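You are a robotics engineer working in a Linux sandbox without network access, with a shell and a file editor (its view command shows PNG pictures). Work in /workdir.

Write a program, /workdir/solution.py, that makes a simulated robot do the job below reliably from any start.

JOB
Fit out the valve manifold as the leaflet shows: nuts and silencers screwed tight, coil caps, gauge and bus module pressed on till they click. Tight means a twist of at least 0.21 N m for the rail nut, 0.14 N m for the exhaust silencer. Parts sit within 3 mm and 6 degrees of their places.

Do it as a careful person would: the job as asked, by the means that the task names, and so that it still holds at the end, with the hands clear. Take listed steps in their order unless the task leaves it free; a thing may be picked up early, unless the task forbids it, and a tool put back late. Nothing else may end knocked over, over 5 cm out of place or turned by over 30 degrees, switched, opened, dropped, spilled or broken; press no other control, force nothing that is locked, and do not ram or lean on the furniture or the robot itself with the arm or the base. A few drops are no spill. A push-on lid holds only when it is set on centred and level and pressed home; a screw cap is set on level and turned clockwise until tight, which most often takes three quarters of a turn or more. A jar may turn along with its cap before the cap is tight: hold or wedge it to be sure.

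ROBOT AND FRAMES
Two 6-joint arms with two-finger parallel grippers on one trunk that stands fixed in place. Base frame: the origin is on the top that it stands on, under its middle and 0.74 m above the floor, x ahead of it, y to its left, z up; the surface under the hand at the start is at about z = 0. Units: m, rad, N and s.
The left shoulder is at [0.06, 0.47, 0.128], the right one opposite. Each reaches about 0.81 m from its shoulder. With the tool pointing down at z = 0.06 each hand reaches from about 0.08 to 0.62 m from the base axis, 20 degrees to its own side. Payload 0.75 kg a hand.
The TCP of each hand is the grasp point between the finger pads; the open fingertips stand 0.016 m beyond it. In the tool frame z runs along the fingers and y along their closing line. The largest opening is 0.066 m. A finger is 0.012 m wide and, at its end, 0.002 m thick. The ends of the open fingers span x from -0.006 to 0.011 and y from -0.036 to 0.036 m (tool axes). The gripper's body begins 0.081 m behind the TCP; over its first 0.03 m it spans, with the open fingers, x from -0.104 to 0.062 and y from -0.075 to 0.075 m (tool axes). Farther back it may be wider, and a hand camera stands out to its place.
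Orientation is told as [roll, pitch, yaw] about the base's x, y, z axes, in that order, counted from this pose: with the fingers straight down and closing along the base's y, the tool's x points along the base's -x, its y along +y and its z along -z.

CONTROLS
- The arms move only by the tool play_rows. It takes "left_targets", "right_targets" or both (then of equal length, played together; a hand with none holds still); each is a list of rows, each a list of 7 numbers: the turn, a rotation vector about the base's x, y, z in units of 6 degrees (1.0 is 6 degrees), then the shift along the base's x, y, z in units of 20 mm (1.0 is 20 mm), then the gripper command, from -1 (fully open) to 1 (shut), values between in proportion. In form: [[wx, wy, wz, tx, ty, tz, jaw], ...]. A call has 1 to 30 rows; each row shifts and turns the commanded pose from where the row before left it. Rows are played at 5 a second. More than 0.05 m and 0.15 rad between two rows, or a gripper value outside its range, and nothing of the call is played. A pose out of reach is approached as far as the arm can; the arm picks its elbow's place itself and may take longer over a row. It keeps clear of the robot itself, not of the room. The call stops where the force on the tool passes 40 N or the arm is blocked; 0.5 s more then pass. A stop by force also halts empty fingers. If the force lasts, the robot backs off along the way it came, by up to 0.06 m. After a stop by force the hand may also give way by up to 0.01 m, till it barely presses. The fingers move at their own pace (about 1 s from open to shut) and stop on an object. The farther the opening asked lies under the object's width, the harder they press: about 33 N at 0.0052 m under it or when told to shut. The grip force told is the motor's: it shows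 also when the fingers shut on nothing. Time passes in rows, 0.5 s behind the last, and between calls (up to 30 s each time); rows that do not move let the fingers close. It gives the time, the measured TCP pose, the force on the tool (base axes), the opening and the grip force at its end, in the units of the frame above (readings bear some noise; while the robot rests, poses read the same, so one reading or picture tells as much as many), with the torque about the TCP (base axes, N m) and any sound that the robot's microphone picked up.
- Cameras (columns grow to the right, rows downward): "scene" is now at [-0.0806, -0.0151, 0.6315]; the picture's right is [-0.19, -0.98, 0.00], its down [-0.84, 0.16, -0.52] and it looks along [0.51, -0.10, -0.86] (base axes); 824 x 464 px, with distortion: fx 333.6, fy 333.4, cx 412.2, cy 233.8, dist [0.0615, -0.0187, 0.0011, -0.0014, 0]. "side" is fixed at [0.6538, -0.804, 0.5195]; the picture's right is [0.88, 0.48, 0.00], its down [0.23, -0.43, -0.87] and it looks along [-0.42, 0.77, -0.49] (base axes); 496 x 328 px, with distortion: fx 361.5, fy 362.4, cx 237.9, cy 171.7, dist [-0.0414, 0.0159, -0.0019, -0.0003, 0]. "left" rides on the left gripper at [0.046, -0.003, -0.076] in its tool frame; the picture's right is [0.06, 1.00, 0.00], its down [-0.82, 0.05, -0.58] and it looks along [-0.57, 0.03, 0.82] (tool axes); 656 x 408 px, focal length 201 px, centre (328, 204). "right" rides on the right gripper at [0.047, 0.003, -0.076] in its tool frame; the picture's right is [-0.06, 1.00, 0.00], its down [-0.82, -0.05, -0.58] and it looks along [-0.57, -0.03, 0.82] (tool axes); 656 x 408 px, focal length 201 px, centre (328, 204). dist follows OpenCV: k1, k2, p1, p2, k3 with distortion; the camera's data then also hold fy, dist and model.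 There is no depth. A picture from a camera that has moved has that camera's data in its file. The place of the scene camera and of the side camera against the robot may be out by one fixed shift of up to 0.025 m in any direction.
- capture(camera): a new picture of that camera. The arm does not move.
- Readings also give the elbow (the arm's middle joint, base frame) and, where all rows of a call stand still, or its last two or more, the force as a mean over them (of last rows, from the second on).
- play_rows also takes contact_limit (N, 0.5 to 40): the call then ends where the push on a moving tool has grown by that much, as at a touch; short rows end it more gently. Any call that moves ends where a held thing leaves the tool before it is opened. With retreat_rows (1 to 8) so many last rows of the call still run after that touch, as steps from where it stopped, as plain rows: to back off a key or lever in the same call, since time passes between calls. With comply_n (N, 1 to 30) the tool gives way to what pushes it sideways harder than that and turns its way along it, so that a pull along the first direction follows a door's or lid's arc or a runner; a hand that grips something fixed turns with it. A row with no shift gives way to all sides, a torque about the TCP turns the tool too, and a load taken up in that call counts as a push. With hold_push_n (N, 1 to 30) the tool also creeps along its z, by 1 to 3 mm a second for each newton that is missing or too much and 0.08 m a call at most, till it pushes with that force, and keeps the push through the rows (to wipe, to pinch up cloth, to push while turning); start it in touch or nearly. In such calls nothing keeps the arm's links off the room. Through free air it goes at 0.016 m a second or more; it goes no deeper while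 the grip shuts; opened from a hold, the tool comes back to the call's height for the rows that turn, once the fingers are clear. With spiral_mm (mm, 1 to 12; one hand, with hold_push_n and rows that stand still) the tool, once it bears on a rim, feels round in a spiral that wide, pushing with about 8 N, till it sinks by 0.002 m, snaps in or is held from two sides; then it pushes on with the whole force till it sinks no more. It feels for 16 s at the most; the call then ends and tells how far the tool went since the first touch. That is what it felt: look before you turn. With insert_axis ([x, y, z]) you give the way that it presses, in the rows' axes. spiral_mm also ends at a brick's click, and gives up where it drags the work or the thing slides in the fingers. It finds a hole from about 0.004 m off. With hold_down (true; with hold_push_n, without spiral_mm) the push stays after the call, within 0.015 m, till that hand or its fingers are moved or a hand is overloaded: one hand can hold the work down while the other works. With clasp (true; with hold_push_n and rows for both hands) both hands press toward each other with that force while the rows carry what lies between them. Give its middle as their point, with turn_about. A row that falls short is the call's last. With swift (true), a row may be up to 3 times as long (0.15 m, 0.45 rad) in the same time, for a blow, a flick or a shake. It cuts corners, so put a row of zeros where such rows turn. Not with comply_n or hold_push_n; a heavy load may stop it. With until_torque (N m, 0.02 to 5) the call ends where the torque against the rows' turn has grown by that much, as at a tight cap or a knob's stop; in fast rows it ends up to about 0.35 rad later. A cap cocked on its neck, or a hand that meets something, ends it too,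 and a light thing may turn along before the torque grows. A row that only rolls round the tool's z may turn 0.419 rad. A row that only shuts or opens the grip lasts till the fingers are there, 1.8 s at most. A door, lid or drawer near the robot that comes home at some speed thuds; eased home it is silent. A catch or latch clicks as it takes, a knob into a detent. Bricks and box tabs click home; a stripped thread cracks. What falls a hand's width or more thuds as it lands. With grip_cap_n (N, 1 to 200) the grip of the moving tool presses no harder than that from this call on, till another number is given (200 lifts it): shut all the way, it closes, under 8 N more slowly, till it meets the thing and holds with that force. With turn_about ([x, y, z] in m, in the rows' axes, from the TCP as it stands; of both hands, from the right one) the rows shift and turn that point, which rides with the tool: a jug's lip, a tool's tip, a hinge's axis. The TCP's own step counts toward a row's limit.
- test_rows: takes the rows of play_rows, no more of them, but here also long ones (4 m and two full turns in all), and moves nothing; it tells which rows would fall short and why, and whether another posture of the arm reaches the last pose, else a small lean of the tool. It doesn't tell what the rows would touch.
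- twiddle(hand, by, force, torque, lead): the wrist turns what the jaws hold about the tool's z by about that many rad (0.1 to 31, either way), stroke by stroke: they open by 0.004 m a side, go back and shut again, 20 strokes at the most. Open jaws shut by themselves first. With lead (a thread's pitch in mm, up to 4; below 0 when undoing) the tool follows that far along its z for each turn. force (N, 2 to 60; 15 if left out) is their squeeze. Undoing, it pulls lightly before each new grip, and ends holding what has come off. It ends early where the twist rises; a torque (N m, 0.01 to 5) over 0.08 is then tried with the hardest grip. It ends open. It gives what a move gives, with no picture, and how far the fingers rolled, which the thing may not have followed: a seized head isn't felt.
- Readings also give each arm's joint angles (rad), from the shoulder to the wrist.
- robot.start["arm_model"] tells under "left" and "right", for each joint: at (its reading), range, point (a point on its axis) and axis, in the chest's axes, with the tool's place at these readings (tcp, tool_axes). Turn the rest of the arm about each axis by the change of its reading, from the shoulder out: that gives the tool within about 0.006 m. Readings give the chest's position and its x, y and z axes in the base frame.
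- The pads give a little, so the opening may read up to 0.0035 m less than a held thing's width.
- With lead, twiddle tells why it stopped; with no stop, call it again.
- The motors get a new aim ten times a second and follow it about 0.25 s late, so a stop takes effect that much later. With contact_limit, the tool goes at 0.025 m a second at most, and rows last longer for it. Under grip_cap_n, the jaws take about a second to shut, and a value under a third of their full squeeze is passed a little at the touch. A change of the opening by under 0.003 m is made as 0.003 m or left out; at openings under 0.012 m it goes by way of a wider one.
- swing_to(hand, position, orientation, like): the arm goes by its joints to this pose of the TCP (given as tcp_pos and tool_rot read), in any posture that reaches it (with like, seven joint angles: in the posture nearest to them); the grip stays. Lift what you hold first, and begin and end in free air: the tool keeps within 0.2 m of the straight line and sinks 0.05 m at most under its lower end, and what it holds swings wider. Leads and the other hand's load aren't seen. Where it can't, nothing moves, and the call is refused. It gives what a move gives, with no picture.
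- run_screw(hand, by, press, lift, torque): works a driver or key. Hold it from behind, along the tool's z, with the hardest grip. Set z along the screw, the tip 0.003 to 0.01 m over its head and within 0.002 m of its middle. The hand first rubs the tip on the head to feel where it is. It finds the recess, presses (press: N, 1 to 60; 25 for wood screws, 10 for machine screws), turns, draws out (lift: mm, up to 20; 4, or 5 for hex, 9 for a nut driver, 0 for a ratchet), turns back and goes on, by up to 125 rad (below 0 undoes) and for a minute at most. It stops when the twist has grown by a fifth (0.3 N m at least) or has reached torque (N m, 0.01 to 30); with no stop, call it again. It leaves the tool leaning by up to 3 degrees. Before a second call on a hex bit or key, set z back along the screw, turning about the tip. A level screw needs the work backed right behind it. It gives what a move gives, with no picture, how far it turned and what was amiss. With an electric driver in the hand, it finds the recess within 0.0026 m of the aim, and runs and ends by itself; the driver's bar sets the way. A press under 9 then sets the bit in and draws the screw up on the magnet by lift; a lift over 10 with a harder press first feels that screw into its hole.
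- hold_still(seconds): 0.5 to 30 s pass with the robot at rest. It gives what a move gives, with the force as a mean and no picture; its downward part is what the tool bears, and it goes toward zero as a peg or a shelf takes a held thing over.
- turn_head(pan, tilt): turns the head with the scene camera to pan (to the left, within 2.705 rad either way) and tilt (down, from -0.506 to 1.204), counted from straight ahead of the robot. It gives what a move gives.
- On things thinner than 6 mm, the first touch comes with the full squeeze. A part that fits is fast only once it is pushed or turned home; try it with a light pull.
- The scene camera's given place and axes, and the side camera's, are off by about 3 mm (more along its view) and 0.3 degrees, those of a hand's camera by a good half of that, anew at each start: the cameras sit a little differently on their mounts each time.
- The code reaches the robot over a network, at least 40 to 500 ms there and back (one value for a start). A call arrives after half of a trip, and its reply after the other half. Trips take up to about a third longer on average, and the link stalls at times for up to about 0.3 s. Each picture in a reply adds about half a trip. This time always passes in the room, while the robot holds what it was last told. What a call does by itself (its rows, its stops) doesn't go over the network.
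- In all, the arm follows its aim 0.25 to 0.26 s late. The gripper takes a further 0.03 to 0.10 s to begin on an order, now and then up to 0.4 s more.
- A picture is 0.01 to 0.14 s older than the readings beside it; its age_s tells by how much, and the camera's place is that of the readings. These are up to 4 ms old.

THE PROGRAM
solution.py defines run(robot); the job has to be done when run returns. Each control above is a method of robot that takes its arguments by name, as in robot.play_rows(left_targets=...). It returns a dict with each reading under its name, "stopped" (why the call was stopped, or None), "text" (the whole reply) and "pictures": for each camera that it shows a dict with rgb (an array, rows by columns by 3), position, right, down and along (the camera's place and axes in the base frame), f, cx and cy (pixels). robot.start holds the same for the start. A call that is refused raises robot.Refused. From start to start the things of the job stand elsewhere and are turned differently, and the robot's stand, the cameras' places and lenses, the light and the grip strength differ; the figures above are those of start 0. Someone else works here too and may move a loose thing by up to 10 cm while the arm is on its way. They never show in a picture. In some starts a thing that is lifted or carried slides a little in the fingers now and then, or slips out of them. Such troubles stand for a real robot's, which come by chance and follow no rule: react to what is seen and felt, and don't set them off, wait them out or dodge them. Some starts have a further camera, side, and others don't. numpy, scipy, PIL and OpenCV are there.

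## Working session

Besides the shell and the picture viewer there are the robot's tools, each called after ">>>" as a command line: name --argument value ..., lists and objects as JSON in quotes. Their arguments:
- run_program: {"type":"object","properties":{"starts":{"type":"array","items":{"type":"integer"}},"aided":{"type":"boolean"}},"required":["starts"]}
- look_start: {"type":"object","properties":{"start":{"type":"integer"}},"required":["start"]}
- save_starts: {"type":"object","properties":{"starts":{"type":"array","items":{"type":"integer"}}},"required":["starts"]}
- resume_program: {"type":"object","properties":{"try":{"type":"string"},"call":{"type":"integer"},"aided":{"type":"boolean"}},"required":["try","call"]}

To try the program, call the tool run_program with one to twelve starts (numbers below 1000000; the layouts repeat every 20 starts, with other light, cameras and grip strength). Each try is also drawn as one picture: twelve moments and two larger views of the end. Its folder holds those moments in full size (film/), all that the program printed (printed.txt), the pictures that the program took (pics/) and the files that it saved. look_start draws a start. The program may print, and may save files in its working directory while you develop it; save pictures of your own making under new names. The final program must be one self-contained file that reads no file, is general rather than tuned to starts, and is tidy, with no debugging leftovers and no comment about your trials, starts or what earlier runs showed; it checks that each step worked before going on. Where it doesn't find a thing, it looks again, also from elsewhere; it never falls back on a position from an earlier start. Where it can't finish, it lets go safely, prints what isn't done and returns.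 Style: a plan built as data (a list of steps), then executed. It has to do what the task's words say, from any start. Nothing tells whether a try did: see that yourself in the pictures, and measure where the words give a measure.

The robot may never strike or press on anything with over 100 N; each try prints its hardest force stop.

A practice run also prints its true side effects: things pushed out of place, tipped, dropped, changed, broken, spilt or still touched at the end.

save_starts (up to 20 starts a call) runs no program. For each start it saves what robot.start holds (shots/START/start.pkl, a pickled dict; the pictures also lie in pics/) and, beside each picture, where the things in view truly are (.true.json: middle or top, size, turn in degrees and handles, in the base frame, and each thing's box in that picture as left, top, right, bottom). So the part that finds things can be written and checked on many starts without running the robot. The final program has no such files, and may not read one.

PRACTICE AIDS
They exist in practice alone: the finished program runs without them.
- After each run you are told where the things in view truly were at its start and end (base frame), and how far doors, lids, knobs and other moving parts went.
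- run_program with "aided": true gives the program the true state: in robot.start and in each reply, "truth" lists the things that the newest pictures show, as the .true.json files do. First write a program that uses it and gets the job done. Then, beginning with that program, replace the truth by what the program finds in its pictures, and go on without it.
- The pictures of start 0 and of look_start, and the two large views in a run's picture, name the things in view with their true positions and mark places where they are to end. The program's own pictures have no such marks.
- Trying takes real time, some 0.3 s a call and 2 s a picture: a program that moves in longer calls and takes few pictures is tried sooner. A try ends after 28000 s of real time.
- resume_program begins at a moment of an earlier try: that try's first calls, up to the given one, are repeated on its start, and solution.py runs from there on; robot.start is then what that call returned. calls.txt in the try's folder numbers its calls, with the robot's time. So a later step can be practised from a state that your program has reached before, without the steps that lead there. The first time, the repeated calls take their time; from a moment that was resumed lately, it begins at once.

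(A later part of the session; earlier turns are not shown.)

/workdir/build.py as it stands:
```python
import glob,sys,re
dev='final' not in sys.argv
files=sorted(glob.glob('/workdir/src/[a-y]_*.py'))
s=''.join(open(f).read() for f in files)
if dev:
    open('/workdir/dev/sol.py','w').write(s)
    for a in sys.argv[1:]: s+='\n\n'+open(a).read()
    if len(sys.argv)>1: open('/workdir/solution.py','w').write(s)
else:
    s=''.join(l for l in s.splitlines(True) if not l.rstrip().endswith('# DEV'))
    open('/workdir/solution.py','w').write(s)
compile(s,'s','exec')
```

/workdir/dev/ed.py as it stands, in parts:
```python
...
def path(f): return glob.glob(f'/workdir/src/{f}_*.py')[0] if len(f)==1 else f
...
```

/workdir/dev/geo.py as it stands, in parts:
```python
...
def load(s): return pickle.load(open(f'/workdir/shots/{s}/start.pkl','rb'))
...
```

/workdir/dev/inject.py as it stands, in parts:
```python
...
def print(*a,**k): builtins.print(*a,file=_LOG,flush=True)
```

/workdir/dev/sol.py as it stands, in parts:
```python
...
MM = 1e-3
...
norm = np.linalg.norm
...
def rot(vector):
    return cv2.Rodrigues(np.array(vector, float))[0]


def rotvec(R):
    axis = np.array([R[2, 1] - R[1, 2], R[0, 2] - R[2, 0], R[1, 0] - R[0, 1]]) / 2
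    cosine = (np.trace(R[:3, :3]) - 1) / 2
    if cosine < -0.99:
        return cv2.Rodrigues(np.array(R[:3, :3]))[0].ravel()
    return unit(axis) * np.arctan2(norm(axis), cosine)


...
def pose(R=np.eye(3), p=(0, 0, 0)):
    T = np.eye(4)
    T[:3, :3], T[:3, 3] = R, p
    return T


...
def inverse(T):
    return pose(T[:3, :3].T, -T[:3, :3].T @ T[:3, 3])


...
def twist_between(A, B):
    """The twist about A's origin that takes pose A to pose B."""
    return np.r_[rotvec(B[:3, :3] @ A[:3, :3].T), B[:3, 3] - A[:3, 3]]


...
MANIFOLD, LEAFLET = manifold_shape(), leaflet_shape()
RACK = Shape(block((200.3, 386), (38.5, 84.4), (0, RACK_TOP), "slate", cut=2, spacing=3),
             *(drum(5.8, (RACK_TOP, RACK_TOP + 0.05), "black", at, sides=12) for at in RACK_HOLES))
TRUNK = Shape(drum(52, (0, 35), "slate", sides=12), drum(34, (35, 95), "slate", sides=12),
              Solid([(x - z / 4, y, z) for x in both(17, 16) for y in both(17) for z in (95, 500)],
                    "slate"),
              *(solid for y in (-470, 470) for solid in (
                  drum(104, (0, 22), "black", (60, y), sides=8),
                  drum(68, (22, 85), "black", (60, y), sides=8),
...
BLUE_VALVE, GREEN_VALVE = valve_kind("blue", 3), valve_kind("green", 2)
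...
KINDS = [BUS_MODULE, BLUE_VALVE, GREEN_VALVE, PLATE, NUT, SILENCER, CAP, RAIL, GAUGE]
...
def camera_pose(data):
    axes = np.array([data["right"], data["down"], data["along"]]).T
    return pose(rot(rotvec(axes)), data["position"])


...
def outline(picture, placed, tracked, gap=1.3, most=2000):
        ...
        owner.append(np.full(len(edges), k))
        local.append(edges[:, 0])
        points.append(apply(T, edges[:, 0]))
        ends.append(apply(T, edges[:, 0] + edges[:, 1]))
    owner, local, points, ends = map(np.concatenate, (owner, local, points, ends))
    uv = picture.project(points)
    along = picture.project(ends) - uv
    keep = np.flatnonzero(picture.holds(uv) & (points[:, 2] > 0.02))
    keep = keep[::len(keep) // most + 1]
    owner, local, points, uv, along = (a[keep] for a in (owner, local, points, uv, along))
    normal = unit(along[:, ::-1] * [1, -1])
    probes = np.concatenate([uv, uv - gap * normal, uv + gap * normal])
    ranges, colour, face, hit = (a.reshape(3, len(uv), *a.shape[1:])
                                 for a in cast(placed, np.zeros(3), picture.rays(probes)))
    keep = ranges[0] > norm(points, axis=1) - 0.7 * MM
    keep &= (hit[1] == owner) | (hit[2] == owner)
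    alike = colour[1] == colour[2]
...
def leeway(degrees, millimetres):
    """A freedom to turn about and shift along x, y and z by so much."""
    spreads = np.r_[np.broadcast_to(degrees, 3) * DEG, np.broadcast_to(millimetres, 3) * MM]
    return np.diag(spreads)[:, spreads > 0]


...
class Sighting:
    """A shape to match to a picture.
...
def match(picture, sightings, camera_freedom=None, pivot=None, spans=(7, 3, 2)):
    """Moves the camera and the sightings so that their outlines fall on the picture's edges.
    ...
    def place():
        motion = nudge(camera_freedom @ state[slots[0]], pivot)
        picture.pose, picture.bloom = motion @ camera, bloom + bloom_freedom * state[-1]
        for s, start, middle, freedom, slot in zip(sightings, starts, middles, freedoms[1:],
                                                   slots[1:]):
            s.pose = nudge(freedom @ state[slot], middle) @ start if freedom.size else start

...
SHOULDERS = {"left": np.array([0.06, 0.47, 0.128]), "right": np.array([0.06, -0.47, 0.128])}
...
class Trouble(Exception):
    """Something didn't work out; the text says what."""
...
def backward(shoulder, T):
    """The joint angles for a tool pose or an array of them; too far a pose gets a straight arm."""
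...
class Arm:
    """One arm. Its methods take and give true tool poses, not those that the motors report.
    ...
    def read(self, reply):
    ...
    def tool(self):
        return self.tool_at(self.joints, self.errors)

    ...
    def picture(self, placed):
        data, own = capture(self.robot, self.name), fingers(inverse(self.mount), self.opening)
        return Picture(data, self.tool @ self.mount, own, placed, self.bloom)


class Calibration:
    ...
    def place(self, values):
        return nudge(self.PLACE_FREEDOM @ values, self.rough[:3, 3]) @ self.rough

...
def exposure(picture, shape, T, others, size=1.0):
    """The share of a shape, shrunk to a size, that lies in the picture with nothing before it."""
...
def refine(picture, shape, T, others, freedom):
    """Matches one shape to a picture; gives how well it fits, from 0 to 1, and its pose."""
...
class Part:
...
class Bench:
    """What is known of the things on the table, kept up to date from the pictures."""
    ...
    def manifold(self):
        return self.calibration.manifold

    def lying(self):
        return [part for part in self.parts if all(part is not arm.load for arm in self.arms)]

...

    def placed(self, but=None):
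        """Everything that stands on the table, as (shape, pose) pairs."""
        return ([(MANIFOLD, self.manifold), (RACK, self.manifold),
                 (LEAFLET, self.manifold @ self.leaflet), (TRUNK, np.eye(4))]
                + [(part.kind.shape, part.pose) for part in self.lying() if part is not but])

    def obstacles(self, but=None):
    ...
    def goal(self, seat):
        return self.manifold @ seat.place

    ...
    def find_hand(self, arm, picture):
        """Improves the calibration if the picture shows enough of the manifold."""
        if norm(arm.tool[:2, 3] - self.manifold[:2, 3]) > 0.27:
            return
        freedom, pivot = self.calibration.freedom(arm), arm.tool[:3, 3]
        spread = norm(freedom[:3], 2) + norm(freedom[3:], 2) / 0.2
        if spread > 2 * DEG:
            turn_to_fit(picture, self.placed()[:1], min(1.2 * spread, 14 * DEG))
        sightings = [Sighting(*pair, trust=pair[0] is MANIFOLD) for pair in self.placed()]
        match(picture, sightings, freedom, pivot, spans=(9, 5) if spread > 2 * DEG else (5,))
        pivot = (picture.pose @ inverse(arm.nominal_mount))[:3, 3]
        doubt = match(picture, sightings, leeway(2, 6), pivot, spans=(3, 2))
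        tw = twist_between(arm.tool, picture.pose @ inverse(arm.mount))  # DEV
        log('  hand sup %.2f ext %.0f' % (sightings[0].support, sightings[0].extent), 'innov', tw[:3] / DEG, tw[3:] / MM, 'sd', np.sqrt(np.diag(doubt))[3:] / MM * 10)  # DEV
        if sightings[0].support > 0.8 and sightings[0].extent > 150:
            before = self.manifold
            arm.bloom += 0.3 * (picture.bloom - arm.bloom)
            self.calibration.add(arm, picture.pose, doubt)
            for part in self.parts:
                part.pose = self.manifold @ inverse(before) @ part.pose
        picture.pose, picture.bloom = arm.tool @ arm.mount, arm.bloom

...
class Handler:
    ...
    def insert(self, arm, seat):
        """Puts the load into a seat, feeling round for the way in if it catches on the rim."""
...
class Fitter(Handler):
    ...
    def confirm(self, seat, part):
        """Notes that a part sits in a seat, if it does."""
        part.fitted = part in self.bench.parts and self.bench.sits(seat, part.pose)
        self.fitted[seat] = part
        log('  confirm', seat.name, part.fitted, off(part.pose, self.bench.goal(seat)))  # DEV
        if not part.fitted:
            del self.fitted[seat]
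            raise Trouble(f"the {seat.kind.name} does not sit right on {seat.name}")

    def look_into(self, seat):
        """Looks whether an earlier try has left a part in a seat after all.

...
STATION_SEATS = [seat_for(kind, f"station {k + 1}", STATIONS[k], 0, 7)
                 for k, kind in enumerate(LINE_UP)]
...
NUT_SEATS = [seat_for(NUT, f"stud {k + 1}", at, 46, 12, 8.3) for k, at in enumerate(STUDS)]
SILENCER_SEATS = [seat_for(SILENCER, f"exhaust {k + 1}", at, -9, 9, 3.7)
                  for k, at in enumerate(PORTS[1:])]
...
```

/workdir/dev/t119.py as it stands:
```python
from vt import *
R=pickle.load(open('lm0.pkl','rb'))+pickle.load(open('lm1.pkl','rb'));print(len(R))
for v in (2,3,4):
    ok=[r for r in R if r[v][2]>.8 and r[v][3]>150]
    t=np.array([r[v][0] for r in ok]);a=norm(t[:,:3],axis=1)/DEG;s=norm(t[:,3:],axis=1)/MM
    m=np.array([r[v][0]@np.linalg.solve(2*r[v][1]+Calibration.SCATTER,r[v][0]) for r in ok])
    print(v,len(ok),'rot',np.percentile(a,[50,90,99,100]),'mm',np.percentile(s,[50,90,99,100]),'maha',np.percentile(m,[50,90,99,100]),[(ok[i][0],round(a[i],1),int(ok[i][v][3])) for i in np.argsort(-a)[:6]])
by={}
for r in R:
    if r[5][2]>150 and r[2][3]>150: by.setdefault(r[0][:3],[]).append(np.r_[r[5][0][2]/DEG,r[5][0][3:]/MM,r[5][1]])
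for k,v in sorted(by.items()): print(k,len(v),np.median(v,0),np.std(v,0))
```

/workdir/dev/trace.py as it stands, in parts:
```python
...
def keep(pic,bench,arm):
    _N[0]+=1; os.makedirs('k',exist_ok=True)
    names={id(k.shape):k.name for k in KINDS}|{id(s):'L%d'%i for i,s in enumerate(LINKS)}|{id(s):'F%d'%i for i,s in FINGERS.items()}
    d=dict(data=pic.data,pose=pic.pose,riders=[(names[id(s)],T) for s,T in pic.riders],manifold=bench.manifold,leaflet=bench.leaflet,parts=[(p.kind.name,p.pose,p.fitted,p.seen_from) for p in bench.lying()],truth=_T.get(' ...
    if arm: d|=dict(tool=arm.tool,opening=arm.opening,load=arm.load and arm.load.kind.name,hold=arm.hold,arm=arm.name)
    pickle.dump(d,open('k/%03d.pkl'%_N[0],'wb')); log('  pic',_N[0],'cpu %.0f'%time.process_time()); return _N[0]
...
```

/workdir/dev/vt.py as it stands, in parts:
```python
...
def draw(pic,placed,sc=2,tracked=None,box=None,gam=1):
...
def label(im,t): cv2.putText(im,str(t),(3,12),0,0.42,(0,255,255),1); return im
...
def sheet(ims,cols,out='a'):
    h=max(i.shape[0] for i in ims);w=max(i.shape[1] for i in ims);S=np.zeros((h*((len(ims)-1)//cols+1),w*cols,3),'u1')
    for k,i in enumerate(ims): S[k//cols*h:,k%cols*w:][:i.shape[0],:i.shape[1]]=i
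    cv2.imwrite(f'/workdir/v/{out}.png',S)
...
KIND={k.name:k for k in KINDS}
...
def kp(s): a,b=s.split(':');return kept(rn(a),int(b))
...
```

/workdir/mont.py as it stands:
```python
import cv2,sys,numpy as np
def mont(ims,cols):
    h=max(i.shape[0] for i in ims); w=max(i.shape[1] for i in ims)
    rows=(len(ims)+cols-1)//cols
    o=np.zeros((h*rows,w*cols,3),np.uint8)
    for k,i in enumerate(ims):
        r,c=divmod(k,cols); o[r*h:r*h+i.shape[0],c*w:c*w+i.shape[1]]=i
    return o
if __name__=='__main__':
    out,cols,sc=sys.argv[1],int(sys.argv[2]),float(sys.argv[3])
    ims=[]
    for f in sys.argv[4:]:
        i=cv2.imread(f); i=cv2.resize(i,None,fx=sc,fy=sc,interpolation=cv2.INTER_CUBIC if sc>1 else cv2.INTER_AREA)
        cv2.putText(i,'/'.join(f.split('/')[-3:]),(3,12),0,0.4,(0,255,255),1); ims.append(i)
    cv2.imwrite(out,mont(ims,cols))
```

```bash
cd /workdir/dev && sed -i 's/ok=\[r for r in R if r\[v\]\[2\]>.8 and r\[v\]\[3\]>150\]/ok=[r for r in R if r[v][2]>.8 and r[2][3]>150]/' t119.py && OMP_NUM_THREADS=1 python t119.py | head -4 | sed 's/np.float64//g'; cp sol.py /tmp/sol0.py
show(){ OMP_NUM_THREADS=1 python t117.py | sed 's/ sd.*//' | awk '/sil/{print prev $0; prev=""; next} {prev=$0}' | sed -n '1,4p;7,8p;11p;14p;17p;21,22p'; }
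echo RACK; sed -i 's/sightings = \[Sighting(\*pair, trust=pair\[0\] is MANIFOLD) for pair in self.placed()\]/sightings = [Sighting(*pair, trust=pair[0] in (MANIFOLD, RACK)) for pair in self.placed()]/' sol.py; show
echo RACK+VALVES; sed -i 's/trust=pair\[0\] in (MANIFOLD, RACK))/trust=(pair[0] in (MANIFOLD, RACK))+.3*(pair[0] in (BLUE_VALVE.shape,GREEN_VALVE.shape,PLATE.shape)))/' sol.py; show; cp /tmp/sol0.py sol.py; sed -n 1,200p ../src/b_solids.py | head -90
```

```text
746
2 337 rot [0.19 0.7  1.37 2.98] mm [0.47 1.59 4.11 4.64] maha [  5.46  38.38 117.26 170.49] [('243:158', (3.0), 152), ('245:113', (1.4), 158), ('240:078', (1.4), 182), ('275:108', (1.4), 201), ('243:113', (1.3), 160), ('242:068', (1.3), 154)]
3 337 rot [0.18 0.64 1.14 2.98] mm [0.46 1.4  3.27 3.63] maha [  6.25  38.66 192.51 219.19] [('243:158', (3.0), 152), ('241:093', (1.2), 168), ('249:063', (1.2), 206), ('270:143', (1.2), 175), ('240:078', (1.1), 183), ('241:143', (1.1), 149)]
4 334 rot [0.2  0.56 0.96 1.07] mm [0.5  1.24 2.39 2.67] maha [  8.41  56.32 177.22 208.75] [('266:083', (1.1), 162), ('266:108', (1.0), 157), ('249:063', (1.0), 104), ('266:088', (1.0), 159), ('274:123', (0.8), 126), ('246:078', (0.8), 163)]
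RACK
808_right  hand sup 0.95 ext 156 innov [-0.21  0.22  0.04] [ 0.1  -0.01 -0.27]      sil 0.89 [0.16 0.02 5.05]
811_right  hand sup 0.93 ext 218 innov [ 0.31 -2.71 -0.16] [-3.52 -0.23 -1.2 ]      sil 0.93 [ 0.16 -0.04  3.79]
816_right  hand sup 0.92 ext 134 innov [-0.14  0.71  0.16] [ 0.37  0.52 -0.04]      sil 0.93 [0.06 0.07 3.79]
824_right  hand sup 0.93 ext 134 innov [-0.14  0.7   0.12] [ 0.46  0.61 -0.08]      sil 0.93 [ 0.02 -0.43  3.37]
849_right  hand sup 0.98 ext 132 innov [-0.12  0.64  0.15] [ 0.55  0.65 -0.  ]      sil 0.93 [-0.36 -0.48  1.12]
858_right  hand sup 0.94 ext 130 innov [-0.1   0.51  0.1 ] [ 0.33  0.4  -0.11]      sil 0.92 [-0.27 -0.38  0.32]
888_right  hand sup 0.96 ext 129 innov [-0.06  0.6   0.04] [ 0.42  0.11 -0.07]      sil 0.92 [-0.24 -0.14 -0.01]
918_right  hand sup 0.99 ext 130 innov [-0.05  0.58  0.04] [ 0.49  0.26 -0.07]      sil 0.92 [-0.37 -0.29 -0.05]
963_right  hand sup 0.99 ext 134 innov [-0.04  0.59  0.06] [ 0.42  0.49 -0.28]      sil 0.90 [-0.37 -0.41 -0.18]
1014_right  hand sup 0.99 ext 334 innov [ 0.01 -0.31  0.09] [-0.51 -0.17 -0.6 ]      sil 0.92 [-0.09  0.09 -0.62]
1016_right  hand sup 0.99 ext 333 innov [ 0.03 -0.17  0.06] [-0.2   0.1  -0.33]      sil 0.92 [-0.14  0.09 -1.15]
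RACK+VALVES
808_right  hand sup 0.94 ext 77 innov [-0.05 -0.3   0.08] [-0.9  -0.26 -0.06]      sil 0.89 [0.24 0.05 5.44]
811_right  hand sup 0.95 ext 77 innov [0.05 0.39 0.05] [ 0.29 -0.07 -0.76]      sil 0.93 [0.25 0.21 3.75]
816_right  hand sup 0.91 ext 66 innov [-0.08  0.24  0.13] [-0.07  0.26 -0.46]      sil 0.94 [0.26 0.41 3.89]
824_right  hand sup 0.92 ext 68 innov [-0.08  0.23  0.09] [ 0.08  0.35 -0.5 ]      sil 0.93 [ 0.28 -0.08  3.55]
849_right  hand sup 0.99 ext 66 innov [-0.03  0.14  0.11] [ 0.16  0.26 -0.45]      sil 0.92 [-0.01 -0.1   1.44]
858_right  hand sup 0.94 ext 66 innov [-0.01  0.01  0.06] [-0.09  0.02 -0.54]      sil 0.92 [0.07 0.01 0.64]
888_right  hand sup 0.99 ext 66 innov [ 0.06  0.01 -0.01] [-0.07 -0.37 -0.51]      sil 0.91 [0.13 0.26 0.36]
918_right  hand sup 1.00 ext 64 innov [0.02 0.05 0.  ] [ 0.04 -0.1  -0.52]      sil 0.92 [0.03 0.12 0.34]
963_right  hand sup 0.97 ext 68 innov [0.04 0.06 0.02] [-0.    0.07 -0.6 ]      sil 0.89 [0.   0.02 0.26]
1014_right  hand sup 0.99 ext 167 innov [ 0.05 -0.12  0.1 ] [-0.16 -0.38 -0.55]      sil 0.93 [-0.01  0.22 -0.62]
1016_right  hand sup 0.99 ext 167 innov [ 0.05 -0.12  0.05] [-0.12  0.02 -0.3 ]      sil 0.92 [-0.09  0.17 -1.17]


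# -------------------------------------------------------------------------------------- solids

# How each colour mostly looks and how it looks in other light, each as a mean and a spread in
# (red over green, blue over green, brightness). These are logarithms against the colour of the
# table; the first two level off for strong colours.
PALETTE = {
    "table": ((0.0, -0.02, -0.18), (0.035, 0.05, 0.3), (0.04, -0.16, -0.95), (0.04, 0.11, 0.33)),
    "metal": ((-0.06, 0.12, -0.25), (0.04, 0.05, 0.45), (-0.04, 0.08, -1.1), (0.16, 0.13, 0.4)),
    "white": ((-0.04, 0.06, -0.35), (0.05, 0.065, 0.45), (-0.03, -0.01, -1.1), (0.13, 0.14, 0.3)),
    "slate": ((-0.04, 0.1, -0.8), (0.045, 0.08, 0.38), (0.02, -0.08, -1.65), (0.08, 0.18, 0.4)),
    "black": ((-0.03, 0.0, -1.8), (0.13, 0.2, 0.42), (0.0, 0.05, -1.15), (0.06, 0.1, 0.3)),
    "red": ((0.56, 0.0, -1.0), (0.12, 0.12, 0.5), (0.38, -0.05, -0.8), (0.12, 0.14, 0.45)),
    "maroon": ((0.45, 0.02, -2.0), (0.2, 0.1, 0.35), (0.0, 0.13, -0.8), (0.08, 0.06, 0.5)),
    "blue": ((-0.33, 0.39, -0.95), (0.14, 0.09, 0.45), (-0.15, 0.35, -0.5), (0.08, 0.08, 0.35)),
    "green": ((-0.46, -0.26, -1.1), (0.13, 0.13, 0.5), (-0.4, -0.28, -1.9), (0.13, 0.15, 0.35)),
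    "brass": ((0.11, -0.54, -0.7), (0.045, 0.11, 0.42), (0.09, -0.35, -0.5), (0.05, 0.11, 0.4)),
    "yellow": ((0.065, -0.58, -0.45), (0.045, 0.11, 0.42), (0.06, -0.35, -0.6), (0.05, 0.12, 0.5)),
}
PALETTE["steel"] = PALETTE["metal"]
PALETTE["chrome"] = PALETTE["yellow"][:2] + PALETTE["metal"][2:]
COLOUR = {name: index for index, name in enumerate(PALETTE)}
MAX_FACES = 26


class Solid:
    """The convex hull of some corners (given in mm), with points spread along its edges.

    tracked tells how much its edges count in a picture, from not at all to fully.
    """

    def __init__(self, corners, colour, spacing=1.6, tracked=1.0):
        self.corners = np.array(corners, float) * MM
        self.colour = COLOUR[colour]
        self.middle = (self.corners.min(0) + self.corners.max(0)) / 2
        self.radius = norm(self.corners - self.middle, axis=1).max()
        hull = ConvexHull(self.corners)
        _, first, face = np.unique(hull.equations.round(5) + 0.0, axis=0, return_index=True,
                                   return_inverse=True)
        face = face.ravel()
        self.planes = hull.equations[first]
        self.edges = np.zeros((0, 4, 3))
        for a, neighbours in enumerate(hull.neighbors if tracked else []):
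            for opposite, b in enumerate(neighbours):
                if face[a] < face[b]:
                    start, end = self.corners[np.delete(hull.simplices[a], opposite)]
                    self.add_edge(start, end, self.planes[[face[a], face[b]], :3], spacing * MM)
        self.edges[:, 1] *= tracked

    def add_edge(self, start, end, normals, spacing):
        """Each row of edges holds a point, the stretch it stands for and both faces' normals."""
        length = norm(end - start)
        if length > 0.75 * MM:
            count = max(1, round(length / spacing))
            step = (end - start) / count
            rows = [[start + (k + 0.5) * step, step, *normals] for k in range(count)]
            self.edges = np.concatenate([self.edges, rows])


def block(x, y, z, colour, cut=0.0, bevel=0.0, **options):
    """A box over the ranges x, y and z; cut takes off its upright edges, bevel the upper ones."""
    corners = {(a + da * (dx + inset), b + db * (dy + inset), h)
               for a, da in zip(x, (1, -1)) for b, db in zip(y, (1, -1))
               for dx, dy in ((cut, 0), (0, cut))
               for h, inset in ((z[0], 0), (z[1] - bevel, 0), (z[1], bevel))}
    return Solid(sorted(corners), colour, **options)


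def drum(radius, z, colour, at=(0, 0), sides=24, top=None, **options):
    """An upright cylinder or cone; with six sides, radius is half the width across the flats."""
    angles = (np.arange(sides) + 0.5) * 2 * np.pi / sides
    stretch = np.cos(np.pi / sides) ** (-1 if sides == 6 else -2 / 3)
    ring = np.c_[np.cos(angles), np.sin(angles)] * stretch
    rings = zip((radius, top or radius), z)
    return Solid([(*(at + r * xy), h) for r, h in rings for xy in ring], colour, **options)


def both(half, middle=0.0):
    return middle - half, middle + half


class Shape:
    """A rigid thing made of solids, packed into arrays."""

    def __init__(self, *solids):
        self.solids = solids
        self.planes = np.array([np.resize(s.planes, (MAX_FACES, 4)) for s in solids])
        self.middles = np.array([s.middle for s in solids])
        self.radii = np.array([s.radius for s in solids])
```

```bash
cd /workdir && cat dev/ed.py; cp dev/sol.py dev/sol_old.py; python - <<'E'
import re
def sub(f,a,b):
    s=open(f).read();assert s.count(a)==1,(f,a,s.count(a));open(f,'w').write(s.replace(a,b))
sub('src/d_vision.py',"keep = keep[::len(keep) // most + 1]","keep = keep[::np.sum(owner[keep] == tracked[0]) // most + 1]")
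sub('src/g_bench.py','''        sightings = [Sighting(*pair, trust=pair[0] is MANIFOLD) for pair in self.placed()]
        match(picture, sightings, freedom''','''        sightings = self.landmarks()
        match(picture, sightings, freedom''')
sub('src/g_bench.py','''    def placed(self, but=None):
        """Everything that stands on the table, as (shape, pose) pairs."""
        return ([(MANIFOLD, self.manifold), (RACK, self.manifold),
                 (LEAFLET, self.manifold @ self.leaflet), (TRUNK, np.eye(4))]
                + [(part.kind.shape, part.pose) for part in self.lying() if part is not but])
''','''    def fixtures(self):
        return [(MANIFOLD, self.manifold), (RACK, self.manifold),
                (LEAFLET, self.manifold @ self.leaflet), (TRUNK, np.eye(4))]

    def placed(self, but=None):
        """Everything that stands on the table, as (shape, pose) pairs."""
        return (self.fixtures()
                + [(part.kind.shape, part.pose) for part in self.lying() if part is not but])

    def landmarks(self):
        """Everything on the table, the manifold first, with how far a camera may go by it."""
        trusts = {MANIFOLD: 1, RACK: 0.5}
        return ([Sighting(shape, T, trust=trusts.get(shape, 0)) for shape, T in self.fixtures()]
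                + [Sighting(part.kind.shape, part.pose,
                            trust=0.3 * (part.fitted and part.kind in (BLUE_VALVE, GREEN_VALVE)))
                   for part in self.lying()])
''')
E
python build.py; cat > dev/t120.py <<'E'
# replay the calibration of dev runs: t120.py MODULE RUNS
import sys,importlib,glob,pickle,time,numpy as np
sol=importlib.import_module(sys.argv[1]);globals().update({k:v for k,v in vars(sol).items() if k[0]!='_'})
sol.trace=sol.keep=lambda *a:0;last=[]
sol.log=lambda *a:last.append(a);KIND={k.name:k for k in KINDS}
class R: start=pickle.load(open('/workdir/shots/285/start.pkl','rb'))
def moves(run):
    f=open(run+'/moves.pkl','rb')
    while True:
        try: yield pickle.load(f)
        except EOFError: return
out=[]
for run in sorted(glob.glob(f'/workdir/runs/{sys.argv[2]}_start*')):
    ds=[(f,pickle.load(open(f,'rb'))) for f in sorted(glob.glob(run+'/k/*.pkl'))];ds=[x for x in ds if 'tool' in x[1]]
    arms=[Arm(R,n) for n in SHOULDERS];A=dict(zip(SHOULDERS,arms));mv=[(m['arm'],m['reading']) for m in moves(run)]
    for a in arms:
        rd=np.array([T for n,T in mv if n==a.name]);ms=[]
        for f,d in ds:
            if d['arm']==a.name:
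                C=camera_pose(d['data']);g=C@inverse(d['pose'])@d['tool'];ms.append(inverse(rd[np.argmin(norm((rd-g)[:,:3,3],axis=1)+.05*norm(rd-g,axis=(1,2)))])@C)
        m=np.median(ms,0);a.nominal_mount=pose(rot(rotvec(m[:3,:3])),m[:3,3])
    M=ds[-1][1]['manifold'];b=Bench(arms,M,M@ds[-1][1]['leaflet'])
    for f,d in ds:
        a=A[d['arm']];a.reading=camera_pose(d['data'])@inverse(a.nominal_mount);a.joints=backward(a.shoulder,a.reading);a.opening=d['opening']
        X=b.manifold@inverse(d['manifold']);b.parts=[Part(KIND[n],X@T,sf,fi) for n,T,fi,sf in d['parts']]
        sol.capture=lambda *_:d['data']
        if norm(a.tool[:2,3]-b.manifold[:2,3])>.27: continue
        pic=a.picture(b.placed())
        if d['load']: pic.riders.append((KIND[d['load']].shape,inverse(a.mount)@d['hold']))
        last.clear();n=len(b.calibration.views);t=time.process_time();b.find_hand(a,pic);t=time.process_time()-t
        chk=[]
        for s in NUT_SEATS+SILENCER_SEATS:
            G=b.goal(s)
            for p in b.parts:
                if p.fitted and p.kind is s.kind and norm((p.pose-G)[:3,3])<.002 and norm((a.tool-G)[:2,3])<.09 and exposure(pic,s.kind.shape,G,b.placed(but=p))>.9:
                    sc,T=refine(pic,s.kind.shape,G,b.placed(but=p),leeway(0,2));chk.append((s.name,(T-G)[:3,3]/MM))
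        out.append((f.split('start')[1],d['load'],last[0][0],last[0][2],last[0][3],len(b.calibration.views)>n,t,chk))
pickle.dump(out,open(f'rep_{sys.argv[1]}.pkl','wb'))
E
cd dev; time (OMP_NUM_THREADS=1 python t120.py sol 036 & OMP_NUM_THREADS=1 python t120.py sol_old 036; wait); cat > t121.py <<'E'
from vt import *
for m in sys.argv[1:]:
    R=[r for r in pickle.load(open(f'rep_{m}.pkl','rb')) if int(r[0][-7:-4])>11];ok=[r for r in R if r[5]]
    a=np.array([norm(r[3]) for r in ok]);s=np.array([norm(r[4]) for r in ok]);pc=lambda v:np.percentile(v,[50,90,99,100])
    print(m,len(R),len(ok),'cpu %.2f'%np.mean([r[6] for r in R]),'rot',pc(a),'mm',pc(s),[(ok[i][0],ok[i][2][-3:]) for i in np.argsort(-s)[:4]])
    for nm in ('stud','exh'):
        c=np.array([v for r in R for n,v in r[7] if n.startswith(nm)]);print('  ',nm,len(c),'mean',c.mean(0),'sd',c.std(0),'xy',pc(norm(c[:,:2],axis=1)))
E
python t121.py sol_old sol;  OMP_NUM_THREADS=1 python t117.py | sed 's/ sd.*//' | awk '/sil/{print prev $0; prev=""; next} {prev=$0}' | sed -n '1,4p;7,8p;11p;14p;17p;21,22p'
```

```text
import glob
def path(f): return glob.glob(f'/workdir/src/{f}_*.py')[0] if len(f)==1 else f
def sub(f,a,b,n=1):
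    f=path(f); s=open(f).read(); assert s.count(a)>=1,(f,a); assert n==0 or s.count(a)==1,('many',a); open(f,'w').write(s.replace(a,b))
def cut(f,a,b,new):
    f=path(f); s=open(f).read(); i=s.index(a); j=s.index(b,i+1) if b else len(s); open(f,'w').write(s[:i]+new+s[j:])
sol_old 1893 833 cpu 0.03 rot [0.18 0.64 1.27 1.97] mm [0.42 1.58 3.79 4.35] [('273/k/065.pkl', '176'), ('273/k/062.pkl', '152'), ('270/k/141.pkl', '171'), ('270/k/073.pkl', '154')]
   stud 342 mean [0.58 0.2  1.3 ] sd [1.05 0.53 0.4 ] xy [0.8  2.25 3.37 3.67]
   exh 275 mean [-0.05  0.19 -0.16] sd [0.31 0.42 0.73] xy [0.41 0.89 1.33 1.42]
sol 1893 824 cpu 0.08 rot [0.17 0.52 0.83 1.65] mm [0.44 1.22 2.48 2.81] [('273/k/061.pkl', '152'), ('270/k/070.pkl', '154'), ('270/k/073.pkl', '154'), ('273/k/062.pkl', '152')]
   stud 341 mean [0.49 0.09 0.93] sd [0.98 0.51 0.35] xy [0.72 2.16 3.04 3.33]
   exh 277 mean [-0.07  0.12 -0.27] sd [0.35 0.43 0.74] xy [0.43 0.93 1.27 1.41]
808_right  hand sup 0.95 ext 156 innov [-0.02 -0.32  0.07] [-0.89 -0.32 -0.09]      sil 0.89 [0.06 0.04 4.78]
811_right  hand sup 0.95 ext 149 innov [-0.01  0.4   0.06] [ 0.32  0.38 -0.71]      sil 0.93 [ 0.13 -0.14  3.55]
816_right  hand sup 0.92 ext 134 innov [-0.12  0.22  0.13] [-0.04  0.62 -0.4 ]      sil 0.93 [0.17 0.01 3.73]
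824_right  hand sup 0.92 ext 136 innov [-0.13  0.2   0.09] [ 0.04  0.74 -0.43]      sil 0.93 [ 0.2  -0.48  3.4 ]
849_right  hand sup 0.98 ext 131 innov [-0.1   0.18  0.11] [ 0.21  0.7  -0.38]      sil 0.92 [-0.08 -0.51  1.28]
858_right  hand sup 0.91 ext 131 innov [-0.07  0.04  0.06] [-0.03  0.44 -0.46]      sil 0.91 [-0.  -0.4  0.5]
888_right  hand sup 0.96 ext 129 innov [-0.01  0.06 -0.01] [ 0.01  0.1  -0.42]      sil 0.91 [ 0.03 -0.17  0.19]
918_right  hand sup 0.99 ext 128 innov [-0.02  0.03  0.  ] [ 0.06  0.29 -0.41]      sil 0.92 [-0.07 -0.32  0.17]
963_right  hand sup 0.99 ext 133 innov [-0.02  0.06  0.02] [ 0.05  0.57 -0.49]      sil 0.90 [-0.09 -0.48  0.15]
1014_right  hand sup 0.99 ext 333 innov [-0.01 -0.14  0.08] [-0.14 -0.1  -0.54]      sil 0.93 [-0.01 -0.03 -0.35]
1016_right  hand sup 0.99 ext 333 innov [ 0.01 -0.05  0.05] [ 0.06  0.15 -0.28]      sil 0.92 [-0.07 -0.01 -0.91]
real	3m44.351s
user	5m48.046s
sys	0m2.838s
```

```bash
cd /workdir/dev && python - <<'E'
s=open('t120.py').read()
a=s.index("        chk=[]");b=s.index("        out.append")
s=s[:a]+'''        chk=[]
        for s in NUT_SEATS+SILENCER_SEATS:
            G=b.goal(s)
            for p in b.parts:
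                if p.fitted and p.kind is s.kind and norm((p.pose-G)[:2,3])<.004 and norm((a.tool-G)[:2,3])<.004 and not d['load']:
                    tr=[t for t in d['truth'] or [] if t['name']==s.kind.name and norm(np.array(t['centre'][:2])-G[:2,3])<.03]
                    sc,T=refine(pic,s.kind.shape,p.pose,b.placed(but=p),leeway(0,(.2,.2,2)))
                    if tr: chk.append((s.name,(T-G)[2,3]/MM,tr[0]['foot_top_z'][0]/MM-s.place[2,3]/MM))
'''+s[b:]
s=s.replace("rep_{","hgt_{").replace("_start*')):","_start*'))[::2]:")
open('t122.py','w').write(s)
E
(OMP_NUM_THREADS=1 python t122.py sol 036 & OMP_NUM_THREADS=1 python t122.py sol_old 036; wait); python - <<'E'
import pickle,numpy as np
for m in('sol_old','sol'):
    R=pickle.load(open(f'hgt_{m}.pkl','rb'))
    for nm in('stud 1','stud 2','exhaust 1','exhaust 2'):
        by={}
        for r in R:
            for n,v,t in r[7]:
                if n==nm and .5<t<7: by.setdefault(r[0][:3],[]).append(v-t)
        print(m,nm,*['%.2f'%np.median(v) for v in by.values()])
E
```

```text
sol_old stud 1 0.71 0.20 0.81 0.39 0.49 0.71
sol_old stud 2 1.11 0.69 1.22 1.34 0.77 1.12
sol_old exhaust 1 -0.50 -0.71 -0.38 -0.61 -0.80 -0.43
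sol_old exhaust 2 -0.71 -0.58 -0.50 -0.82 -0.83 -0.51
sol stud 1 0.57 -0.09 0.72 0.27 0.39 0.57
sol stud 2 0.85 0.43 0.75 1.03 0.66 0.86
sol exhaust 1 -0.57 -1.75 -0.40 -0.64 -0.77 -0.39
sol exhaust 2 -0.85 -0.83 -0.62 -0.93 -1.04 -0.64
```

```bash
cd /workdir/dev && grep -n "fitted" ../src/*.py | cut -c1-150; python - <<'E'
from vt import *
for s in (264,265,266,267):
    d=pickle.load(open(sorted(glob.glob(f'/workdir/runs/036_start{s}/k/*.pkl'))[-1],'rb'))
    print(s,*[min((twist_between(d['manifold']@st.place,T) for n,T,*_ in d['parts']),key=lambda t:norm(t[3:]))[3:].round(4)/MM for st in STATION_SEATS])
for f in('t120','t122'):
    s=open(f+'.py').read()
    s=s.replace("        sol.capture=","""        for p in b.parts:
            for st in STATION_SEATS:
                if p.fitted and p.kind is st.kind and norm((p.pose-b.goal(st))[:3,3])<.01: p.pose=b.goal(st)
        sol.capture=""").replace("{sys.argv[1]}.pkl","snap.pkl")
    open(f+'s.py','w').write(s)
E
(OMP_NUM_THREADS=1 python t122s.py sol 036 & OMP_NUM_THREADS=1 python t120s.py sol 036; wait); python t121.py snap; python - <<'E'
import pickle,numpy as np
for m in('snap',):
    R=pickle.load(open(f'hgt_{m}.pkl','rb'))
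    for nm in('stud 1','stud 2','exhaust 1','exhaust 2'):
        by={}
        for r in R:
            for n,v,t in r[7]:
                if n==nm and .5<t<7: by.setdefault(r[0][:3],[]).append(v-t)
        print(m,nm,*['%.2f'%np.median(v) for v in by.values()])
np.set_printoptions(precision=1,suppress=True)
for m in('sol_old','sol','snap'):
    for r in [r for r in pickle.load(open(f'hgt_{m}.pkl','rb')) if r[0][:3]=='266' and any(n=='exhaust 1' for n,*_ in r[7])][:4]: print(m,r[0],r[2],r[3],r[4],r[5],np.array(r[7][0][1:]))
E
```

```text
../src/g_bench.py:10:    fitted: bool = False
../src/g_bench.py:65:        return [part for part in self.lying() if not part.fitted and kind in (None, part.kind)]
../src/g_bench.py:81:                            trust=0.3 * (part.fitted and part.kind in (BLUE_VALVE, GREEN_VALVE)))
../src/j_fitting.py:23:        self.fitted, self.clicks_before, self.tried = {}, {}, set()
../src/j_fitting.py:31:        part.fitted = part in self.bench.parts and self.bench.sits(seat, part.pose)
../src/j_fitting.py:32:        self.fitted[seat] = part
../src/j_fitting.py:33:        log('  confirm', seat.name, part.fitted, off(part.pose, self.bench.goal(seat)))  # DEV
../src/j_fitting.py:34:        if not part.fitted:
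../src/j_fitting.py:35:            del self.fitted[seat]
../src/j_fitting.py:60:            if seat in self.fitted:
../src/j_fitting.py:99:        if seat not in self.fitted:
../src/j_fitting.py:120:        part = self.fitted[seat]
../src/j_fitting.py:130:        part, opening = self.fitted[seat], (width + 10) * MM
../src/j_fitting.py:163:        part, lead = self.fitted[seat], self.THREADS[seat.kind].pitch / (2 * np.pi)
../src/j_fitting.py:200:            part = self.fitted[seat]
../src/k_plan.py:68:        done = [step for step in done if all(seat in fitter.fitted for seat in step[1:])]
../src/k_plan.py:72:    print("Not done: " + "; ".join(undone) if undone else "The manifold is fitted out.")
264 [ 1.  -0.2 -1.3] [ 0.6 -0.4 -1. ] [ 0.6 -1.2 -1.4] [ 0.  -0.5 -0.5] [-0.3  0.1 -0.4] [ 0.6 -0.8 -1.9]
265 [ 1.  -0.6 -0.5] [ 0.  -1.1 -1.4] [ 0.1 -1.7 -1.7] [-0.  -0.5 -1.7] [ 0.5 -0.5 -1.3] [ 0.  -1.4 -2. ]
266 [ 0.7 -0.8 -1.1] [-0.3 -1.8 -1.6] [-0.  -1.9 -1.6] [-0.2 -0.4 -2.1] [-0.  -1.7 -2.3] [-0.4 -2.  -2. ]
267 [-0.2 -0.5 -0.6] [ 0.3  0.1 -1.4] [ 0.4 -1.  -1.6] [ 0.5 -0.6 -1.1] [ 0.8 -1.4 -1.8] [ 0.5 -1.8 -1.9]
snap 1893 720 cpu 0.08 rot [0.11 0.34 0.51 1.11] mm [0.32 0.91 2.81 3.33] [('273/k/061.pkl', '153'), ('273/k/062.pkl', '152'), ('270/k/070.pkl', '155'), ('272/k/059.pkl', '155')]
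   stud 342 mean [0.61 0.16 1.19] sd [0.97 0.48 0.32] xy [0.78 2.28 2.81 3.09]
   exh 275 mean [-0.02  0.22 -0.14] sd [0.33 0.38 0.74] xy [0.4  0.88 1.21 1.29]
snap stud 1 0.67 0.48 0.81 0.45 0.60 0.77
snap stud 2 1.10 0.63 1.15 1.32 0.85 1.15
snap exhaust 1 -0.48 -0.75 -0.40 -0.60 -0.69 -0.45
snap exhaust 2 -0.64 -0.72 -0.44 -0.65 -0.72 -0.46
sol_old 266/k/115.pkl   hand sup 0.97 ext 172 [-0.1 -0.3  0. ] [-0.1  0.1  0.1] True [3. 4.]
sol_old 266/k/116.pkl   hand sup 0.98 ext 149 [-0.1 -0.1 -0. ] [ 0.1 -0.3  0.4] False [3.3 4. ]
sol_old 266/k/117.pkl   hand sup 0.98 ext 139 [-0.1 -0.1 -0. ] [ 0.2 -0.3  0. ] False [2.6 3. ]
sol_old 266/k/118.pkl   hand sup 0.99 ext 147 [-0.1  0.  -0. ] [ 0.1 -0.4  0.2] False [1.6 2. ]
sol 266/k/115.pkl   hand sup 0.96 ext 168 [ 0.4 -0.3  0.1] [ 0.3 -1.1 -0.6] True [1.5 4. ]
sol 266/k/116.pkl   hand sup 0.88 ext 148 [ 0.2 -0.6  0. ] [ 0.3 -1.  -0.2] False [2.2 4. ]
sol 266/k/117.pkl   hand sup 0.87 ext 146 [ 0.2 -0.5  0. ] [ 0.4 -0.9 -0.6] False [1.6 3. ]
sol 266/k/118.pkl   hand sup 0.89 ext 148 [ 0.2 -0.6  0. ] [ 0.2 -0.9 -0.3] False [0.6 2. ]
snap 266/k/115.pkl   hand sup 0.99 ext 166 [-0.2 -0.1  0. ] [0.1 0.1 0.3] True [3. 4.]
snap 266/k/116.pkl   hand sup 0.99 ext 139 [-0.2  0.  -0. ] [ 0.1 -0.1  0.4] False [3.3 4. ]
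snap 266/k/117.pkl   hand sup 1.00 ext 136 [-0.2  0.1 -0. ] [ 0.2 -0.1  0.1] False [2.6 3. ]
snap 266/k/118.pkl   hand sup 0.99 ext 147 [-0.2  0.  -0. ] [-0.  -0.1  0.3] False [1.6 2. ]
```

```bash
cd /workdir && sed -n 26,40p src/j_fitting.py && python - <<'E'
import sys;sys.path.insert(0,'dev')
from ed import *
sub('j','''        """Notes that a part sits in a seat, if it does."""''','''        """Notes that a part sits in a seat, if it does; once home, it has the seat's own pose."""''')
sub('j','''            raise Trouble(f"the {seat.kind.name} does not sit right on {seat.name}")
''','''            raise Trouble(f"the {seat.kind.name} does not sit right on {seat.name}")
        if not seat.rest:
            part.pose = self.bench.goal(seat)
''')
E
python build.py; cd dev; sed 's/if sightings\[0\].support > 0.8 and sightings\[0\].extent > 150:/if sightings[0].support > 0.8 and sum(s.trust * s.extent for s in sightings) > 160:/' sol.py > solg.py; cmp sol.py solg.py; sed -i 's/rep_snap.pkl/rep_{sys.argv[1]}.pkl/' t120s.py; sed -i 's/hgt_snap.pkl/hgt_{sys.argv[1]}.pkl/' t122s.py
(OMP_NUM_THREADS=1 python t122s.py solg 036 & OMP_NUM_THREADS=1 python t120s.py solg 036; wait); python t121.py solg; python - <<'E'
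import pickle,numpy as np
np.set_printoptions(precision=2,suppress=True);norm=np.linalg.norm
R=pickle.load(open(f'hgt_solg.pkl','rb'))
for nm in('stud 1','stud 2','exhaust 1','exhaust 2'):
    by={}
    for r in R:
        for n,v,t in r[7]:
            if n==nm and .5<t<7: by.setdefault(r[0][:3],[]).append(v-t)
    print(nm,*['%.2f'%np.median(v) for v in by.values()])
for m in('sol_old','snap','solg'):
    R=[r for r in pickle.load(open(f'rep_{m}.pkl','rb')) if int(r[0][-7:-4])>11]
    for ld in('blue valve','clamp rail','rail nut','exhaust silencer','bus module','gauge','coil cap'):
        v=[r for r in R if r[1]==ld];print(m,ld,len(v),'added',sum(r[5] for r in v),'xy',np.percentile([norm(r[4][:2]) for r in v],[50,90,98]))
E
```

```text
    def clicks(self):
        return sum(arm.clicks for arm in self.arms)

    def confirm(self, seat, part):
        """Notes that a part sits in a seat, if it does."""
        part.fitted = part in self.bench.parts and self.bench.sits(seat, part.pose)
        self.fitted[seat] = part
        log('  confirm', seat.name, part.fitted, off(part.pose, self.bench.goal(seat)))  # DEV
        if not part.fitted:
            del self.fitted[seat]
            raise Trouble(f"the {seat.kind.name} does not sit right on {seat.name}")

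    def look_into(self, seat):
        """Looks whether an earlier try has left a part in a seat after all.

sol.py solg.py differ: byte 74892, line 1578
solg 1893 1560 cpu 0.10 rot [0.15 0.37 0.61 1.11] mm [0.33 0.74 2.38 3.34] [('273/k/061.pkl', '153'), ('273/k/062.pkl', '152'), ('270/k/070.pkl', '155'), ('272/k/059.pkl', '155')]
   stud 341 mean [0.53 0.17 1.04] sd [0.87 0.46 0.36] xy [0.68 2.   2.58 2.86]
   exh 275 mean [-0.05  0.23 -0.17] sd [0.4  0.41 0.76] xy [0.5  0.95 1.5  1.54]
stud 1 0.51 0.25 0.72 0.29 0.61 0.64
stud 2 0.50 0.28 0.91 0.59 0.34 0.53
exhaust 1 -0.21 -0.73 -0.25 -0.53 -0.74 -0.45
exhaust 2 -0.52 -0.56 -0.28 -0.56 -0.74 -0.39
sol_old blue valve 168 added 144 xy [0.23 0.64 1.87]
sol_old clamp rail 71 added 24 xy [0.43 2.14 4.51]
sol_old rail nut 117 added 84 xy [0.89 3.02 3.92]
sol_old exhaust silencer 100 added 0 xy [0.43 1.36 2.18]
sol_old bus module 48 added 32 xy [0.57 1.2  1.86]
sol_old gauge 68 added 7 xy [0.51 1.59 2.71]
sol_old coil cap 313 added 32 xy [0.95 1.98 3.29]
snap blue valve 168 added 144 xy [0.2  0.57 3.01]
snap clamp rail 71 added 22 xy [0.41 1.22 2.21]
snap rail nut 117 added 76 xy [0.45 2.06 2.43]
snap exhaust silencer 100 added 0 xy [0.32 0.59 0.8 ]
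snap bus module 48 added 25 xy [0.37 0.63 0.76]
snap gauge 68 added 0 xy [0.4  0.7  1.02]
snap coil cap 313 added 0 xy [0.27 0.59 1.22]
solg blue valve 168 added 153 xy [0.2  0.55 2.92]
solg clamp rail 71 added 57 xy [0.29 1.02 2.8 ]
solg rail nut 117 added 93 xy [0.4  2.11 2.43]
solg exhaust silencer 100 added 91 xy [0.27 0.55 0.72]
solg bus module 48 added 43 xy [0.3  0.58 0.81]
solg gauge 68 added 44 xy [0.31 0.72 0.89]
solg coil cap 313 added 212 xy [0.24 0.54 1.47]
```

```bash
cd /workdir/dev && python - <<'E'
from vt import *
for m in ('sol_old','snap'):
  for r in pickle.load(open(f'rep_{m}.pkl','rb')):
    if r[0][:3]=='273' and 59<=int(r[0][-7:-4])<=67: print(m,r[0],r[1],r[2],r[3],r[4],r[5])
R=pickle.load(open('rep_snap.pkl','rb'));print([(r[0][:3]+r[0][5:9],r[1]) for r in R if r[5] and norm(r[4])>2 and int(r[0][-7:-4])>11])
ims=[]
for s in('273:61','270:70'):
    p=kp(s);ims.append(label(draw(p,p.b.placed(),1.1,tracked=[0,1],gam=.7),s))
sheet(ims,2)
E
```

```text
sol_old 273/k/059.pkl None   hand sup 0.98 ext 144 [-0.02 -0.09  0.01] [ 0.15 -0.2   0.03] False
sol_old 273/k/060.pkl None   hand sup 0.64 ext 88 [ 1.   -0.25  0.04] [-0.31  0.18  1.78] False
sol_old 273/k/061.pkl rail nut   hand sup 0.91 ext 153 [-0.13  0.91 -0.21] [1.55 2.67 2.5 ] True
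sol_old 273/k/062.pkl rail nut   hand sup 0.93 ext 152 [ 0.04  0.95 -0.23] [1.5  2.52 3.03] True
sol_old 273/k/063.pkl rail nut   hand sup 0.94 ext 152 [ 0.03  0.77 -0.22] [1.2  2.44 2.61] True
sol_old 273/k/064.pkl rail nut   hand sup 0.79 ext 153 [0.01 0.03 0.  ] [-0.19  0.13  0.26] False
sol_old 273/k/065.pkl None   hand sup 0.94 ext 176 [-0.1   1.16 -0.27] [2.68 2.15 2.67] True
sol_old 273/k/066.pkl None   hand sup 0.96 ext 148 [0.4  0.15 0.25] [-0.16 -0.94  0.48] False
sol_old 273/k/067.pkl None   hand sup 0.96 ext 131 [0.34 0.12 0.28] [-0.18 -0.65  0.39] False
snap 273/k/059.pkl None   hand sup 0.99 ext 143 [-0.05 -0.04 -0.01] [ 0.2  -0.18 -0.01] False
snap 273/k/060.pkl None   hand sup 0.64 ext 88 [ 0.98 -0.18  0.  ] [-0.02  0.15  1.61] False
snap 273/k/061.pkl rail nut   hand sup 0.90 ext 153 [-0.03  0.48 -0.19] [0.76 2.38 2.2 ] True
snap 273/k/062.pkl rail nut   hand sup 0.94 ext 152 [ 0.06  0.29 -0.19] [0.33 2.33 2.09] True
snap 273/k/063.pkl rail nut   hand sup 0.93 ext 152 [ 0.13  0.16 -0.19] [0.2  2.12 1.98] True
snap 273/k/064.pkl rail nut   hand sup 0.79 ext 153 [ 0.01  0.24 -0.  ] [0.14 0.14 0.54] False
snap 273/k/065.pkl None   hand sup 0.93 ext 167 [ 0.07  0.16 -0.11] [0.35 1.29 1.44] True
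snap 273/k/066.pkl None   hand sup 0.98 ext 144 [0.   0.26 0.1 ] [0.23 0.09 0.31] False
snap 273/k/067.pkl None   hand sup 0.97 ext 126 [-0.08  0.26  0.11] [0.21 0.11 0.26] False
[('264/064', 'rail nut'), ('264/065', 'rail nut'), ('264/066', 'rail nut'), ('268/080', 'rail nut'), ('268/081', 'rail nut'), ('270/070', 'rail nut'), ('270/071', 'rail nut'), ('270/072', 'rail nut'), ('270/073', 'rail nut'), ('271/074', 'rail nut'), ('271/075', 'rail nut'), ('271/076', 'rail nut'), ('272/059', 'rail nut'), ('272/060', 'rail nut'), ('272/061', 'rail nut'), ('273/061', 'rail nut'), ('273/062', 'rail nut'), ('273/063', 'rail nut'), ('274/069', 'rail nut'), ('274/070', 'rail nut'), ('275/091', None)]
```

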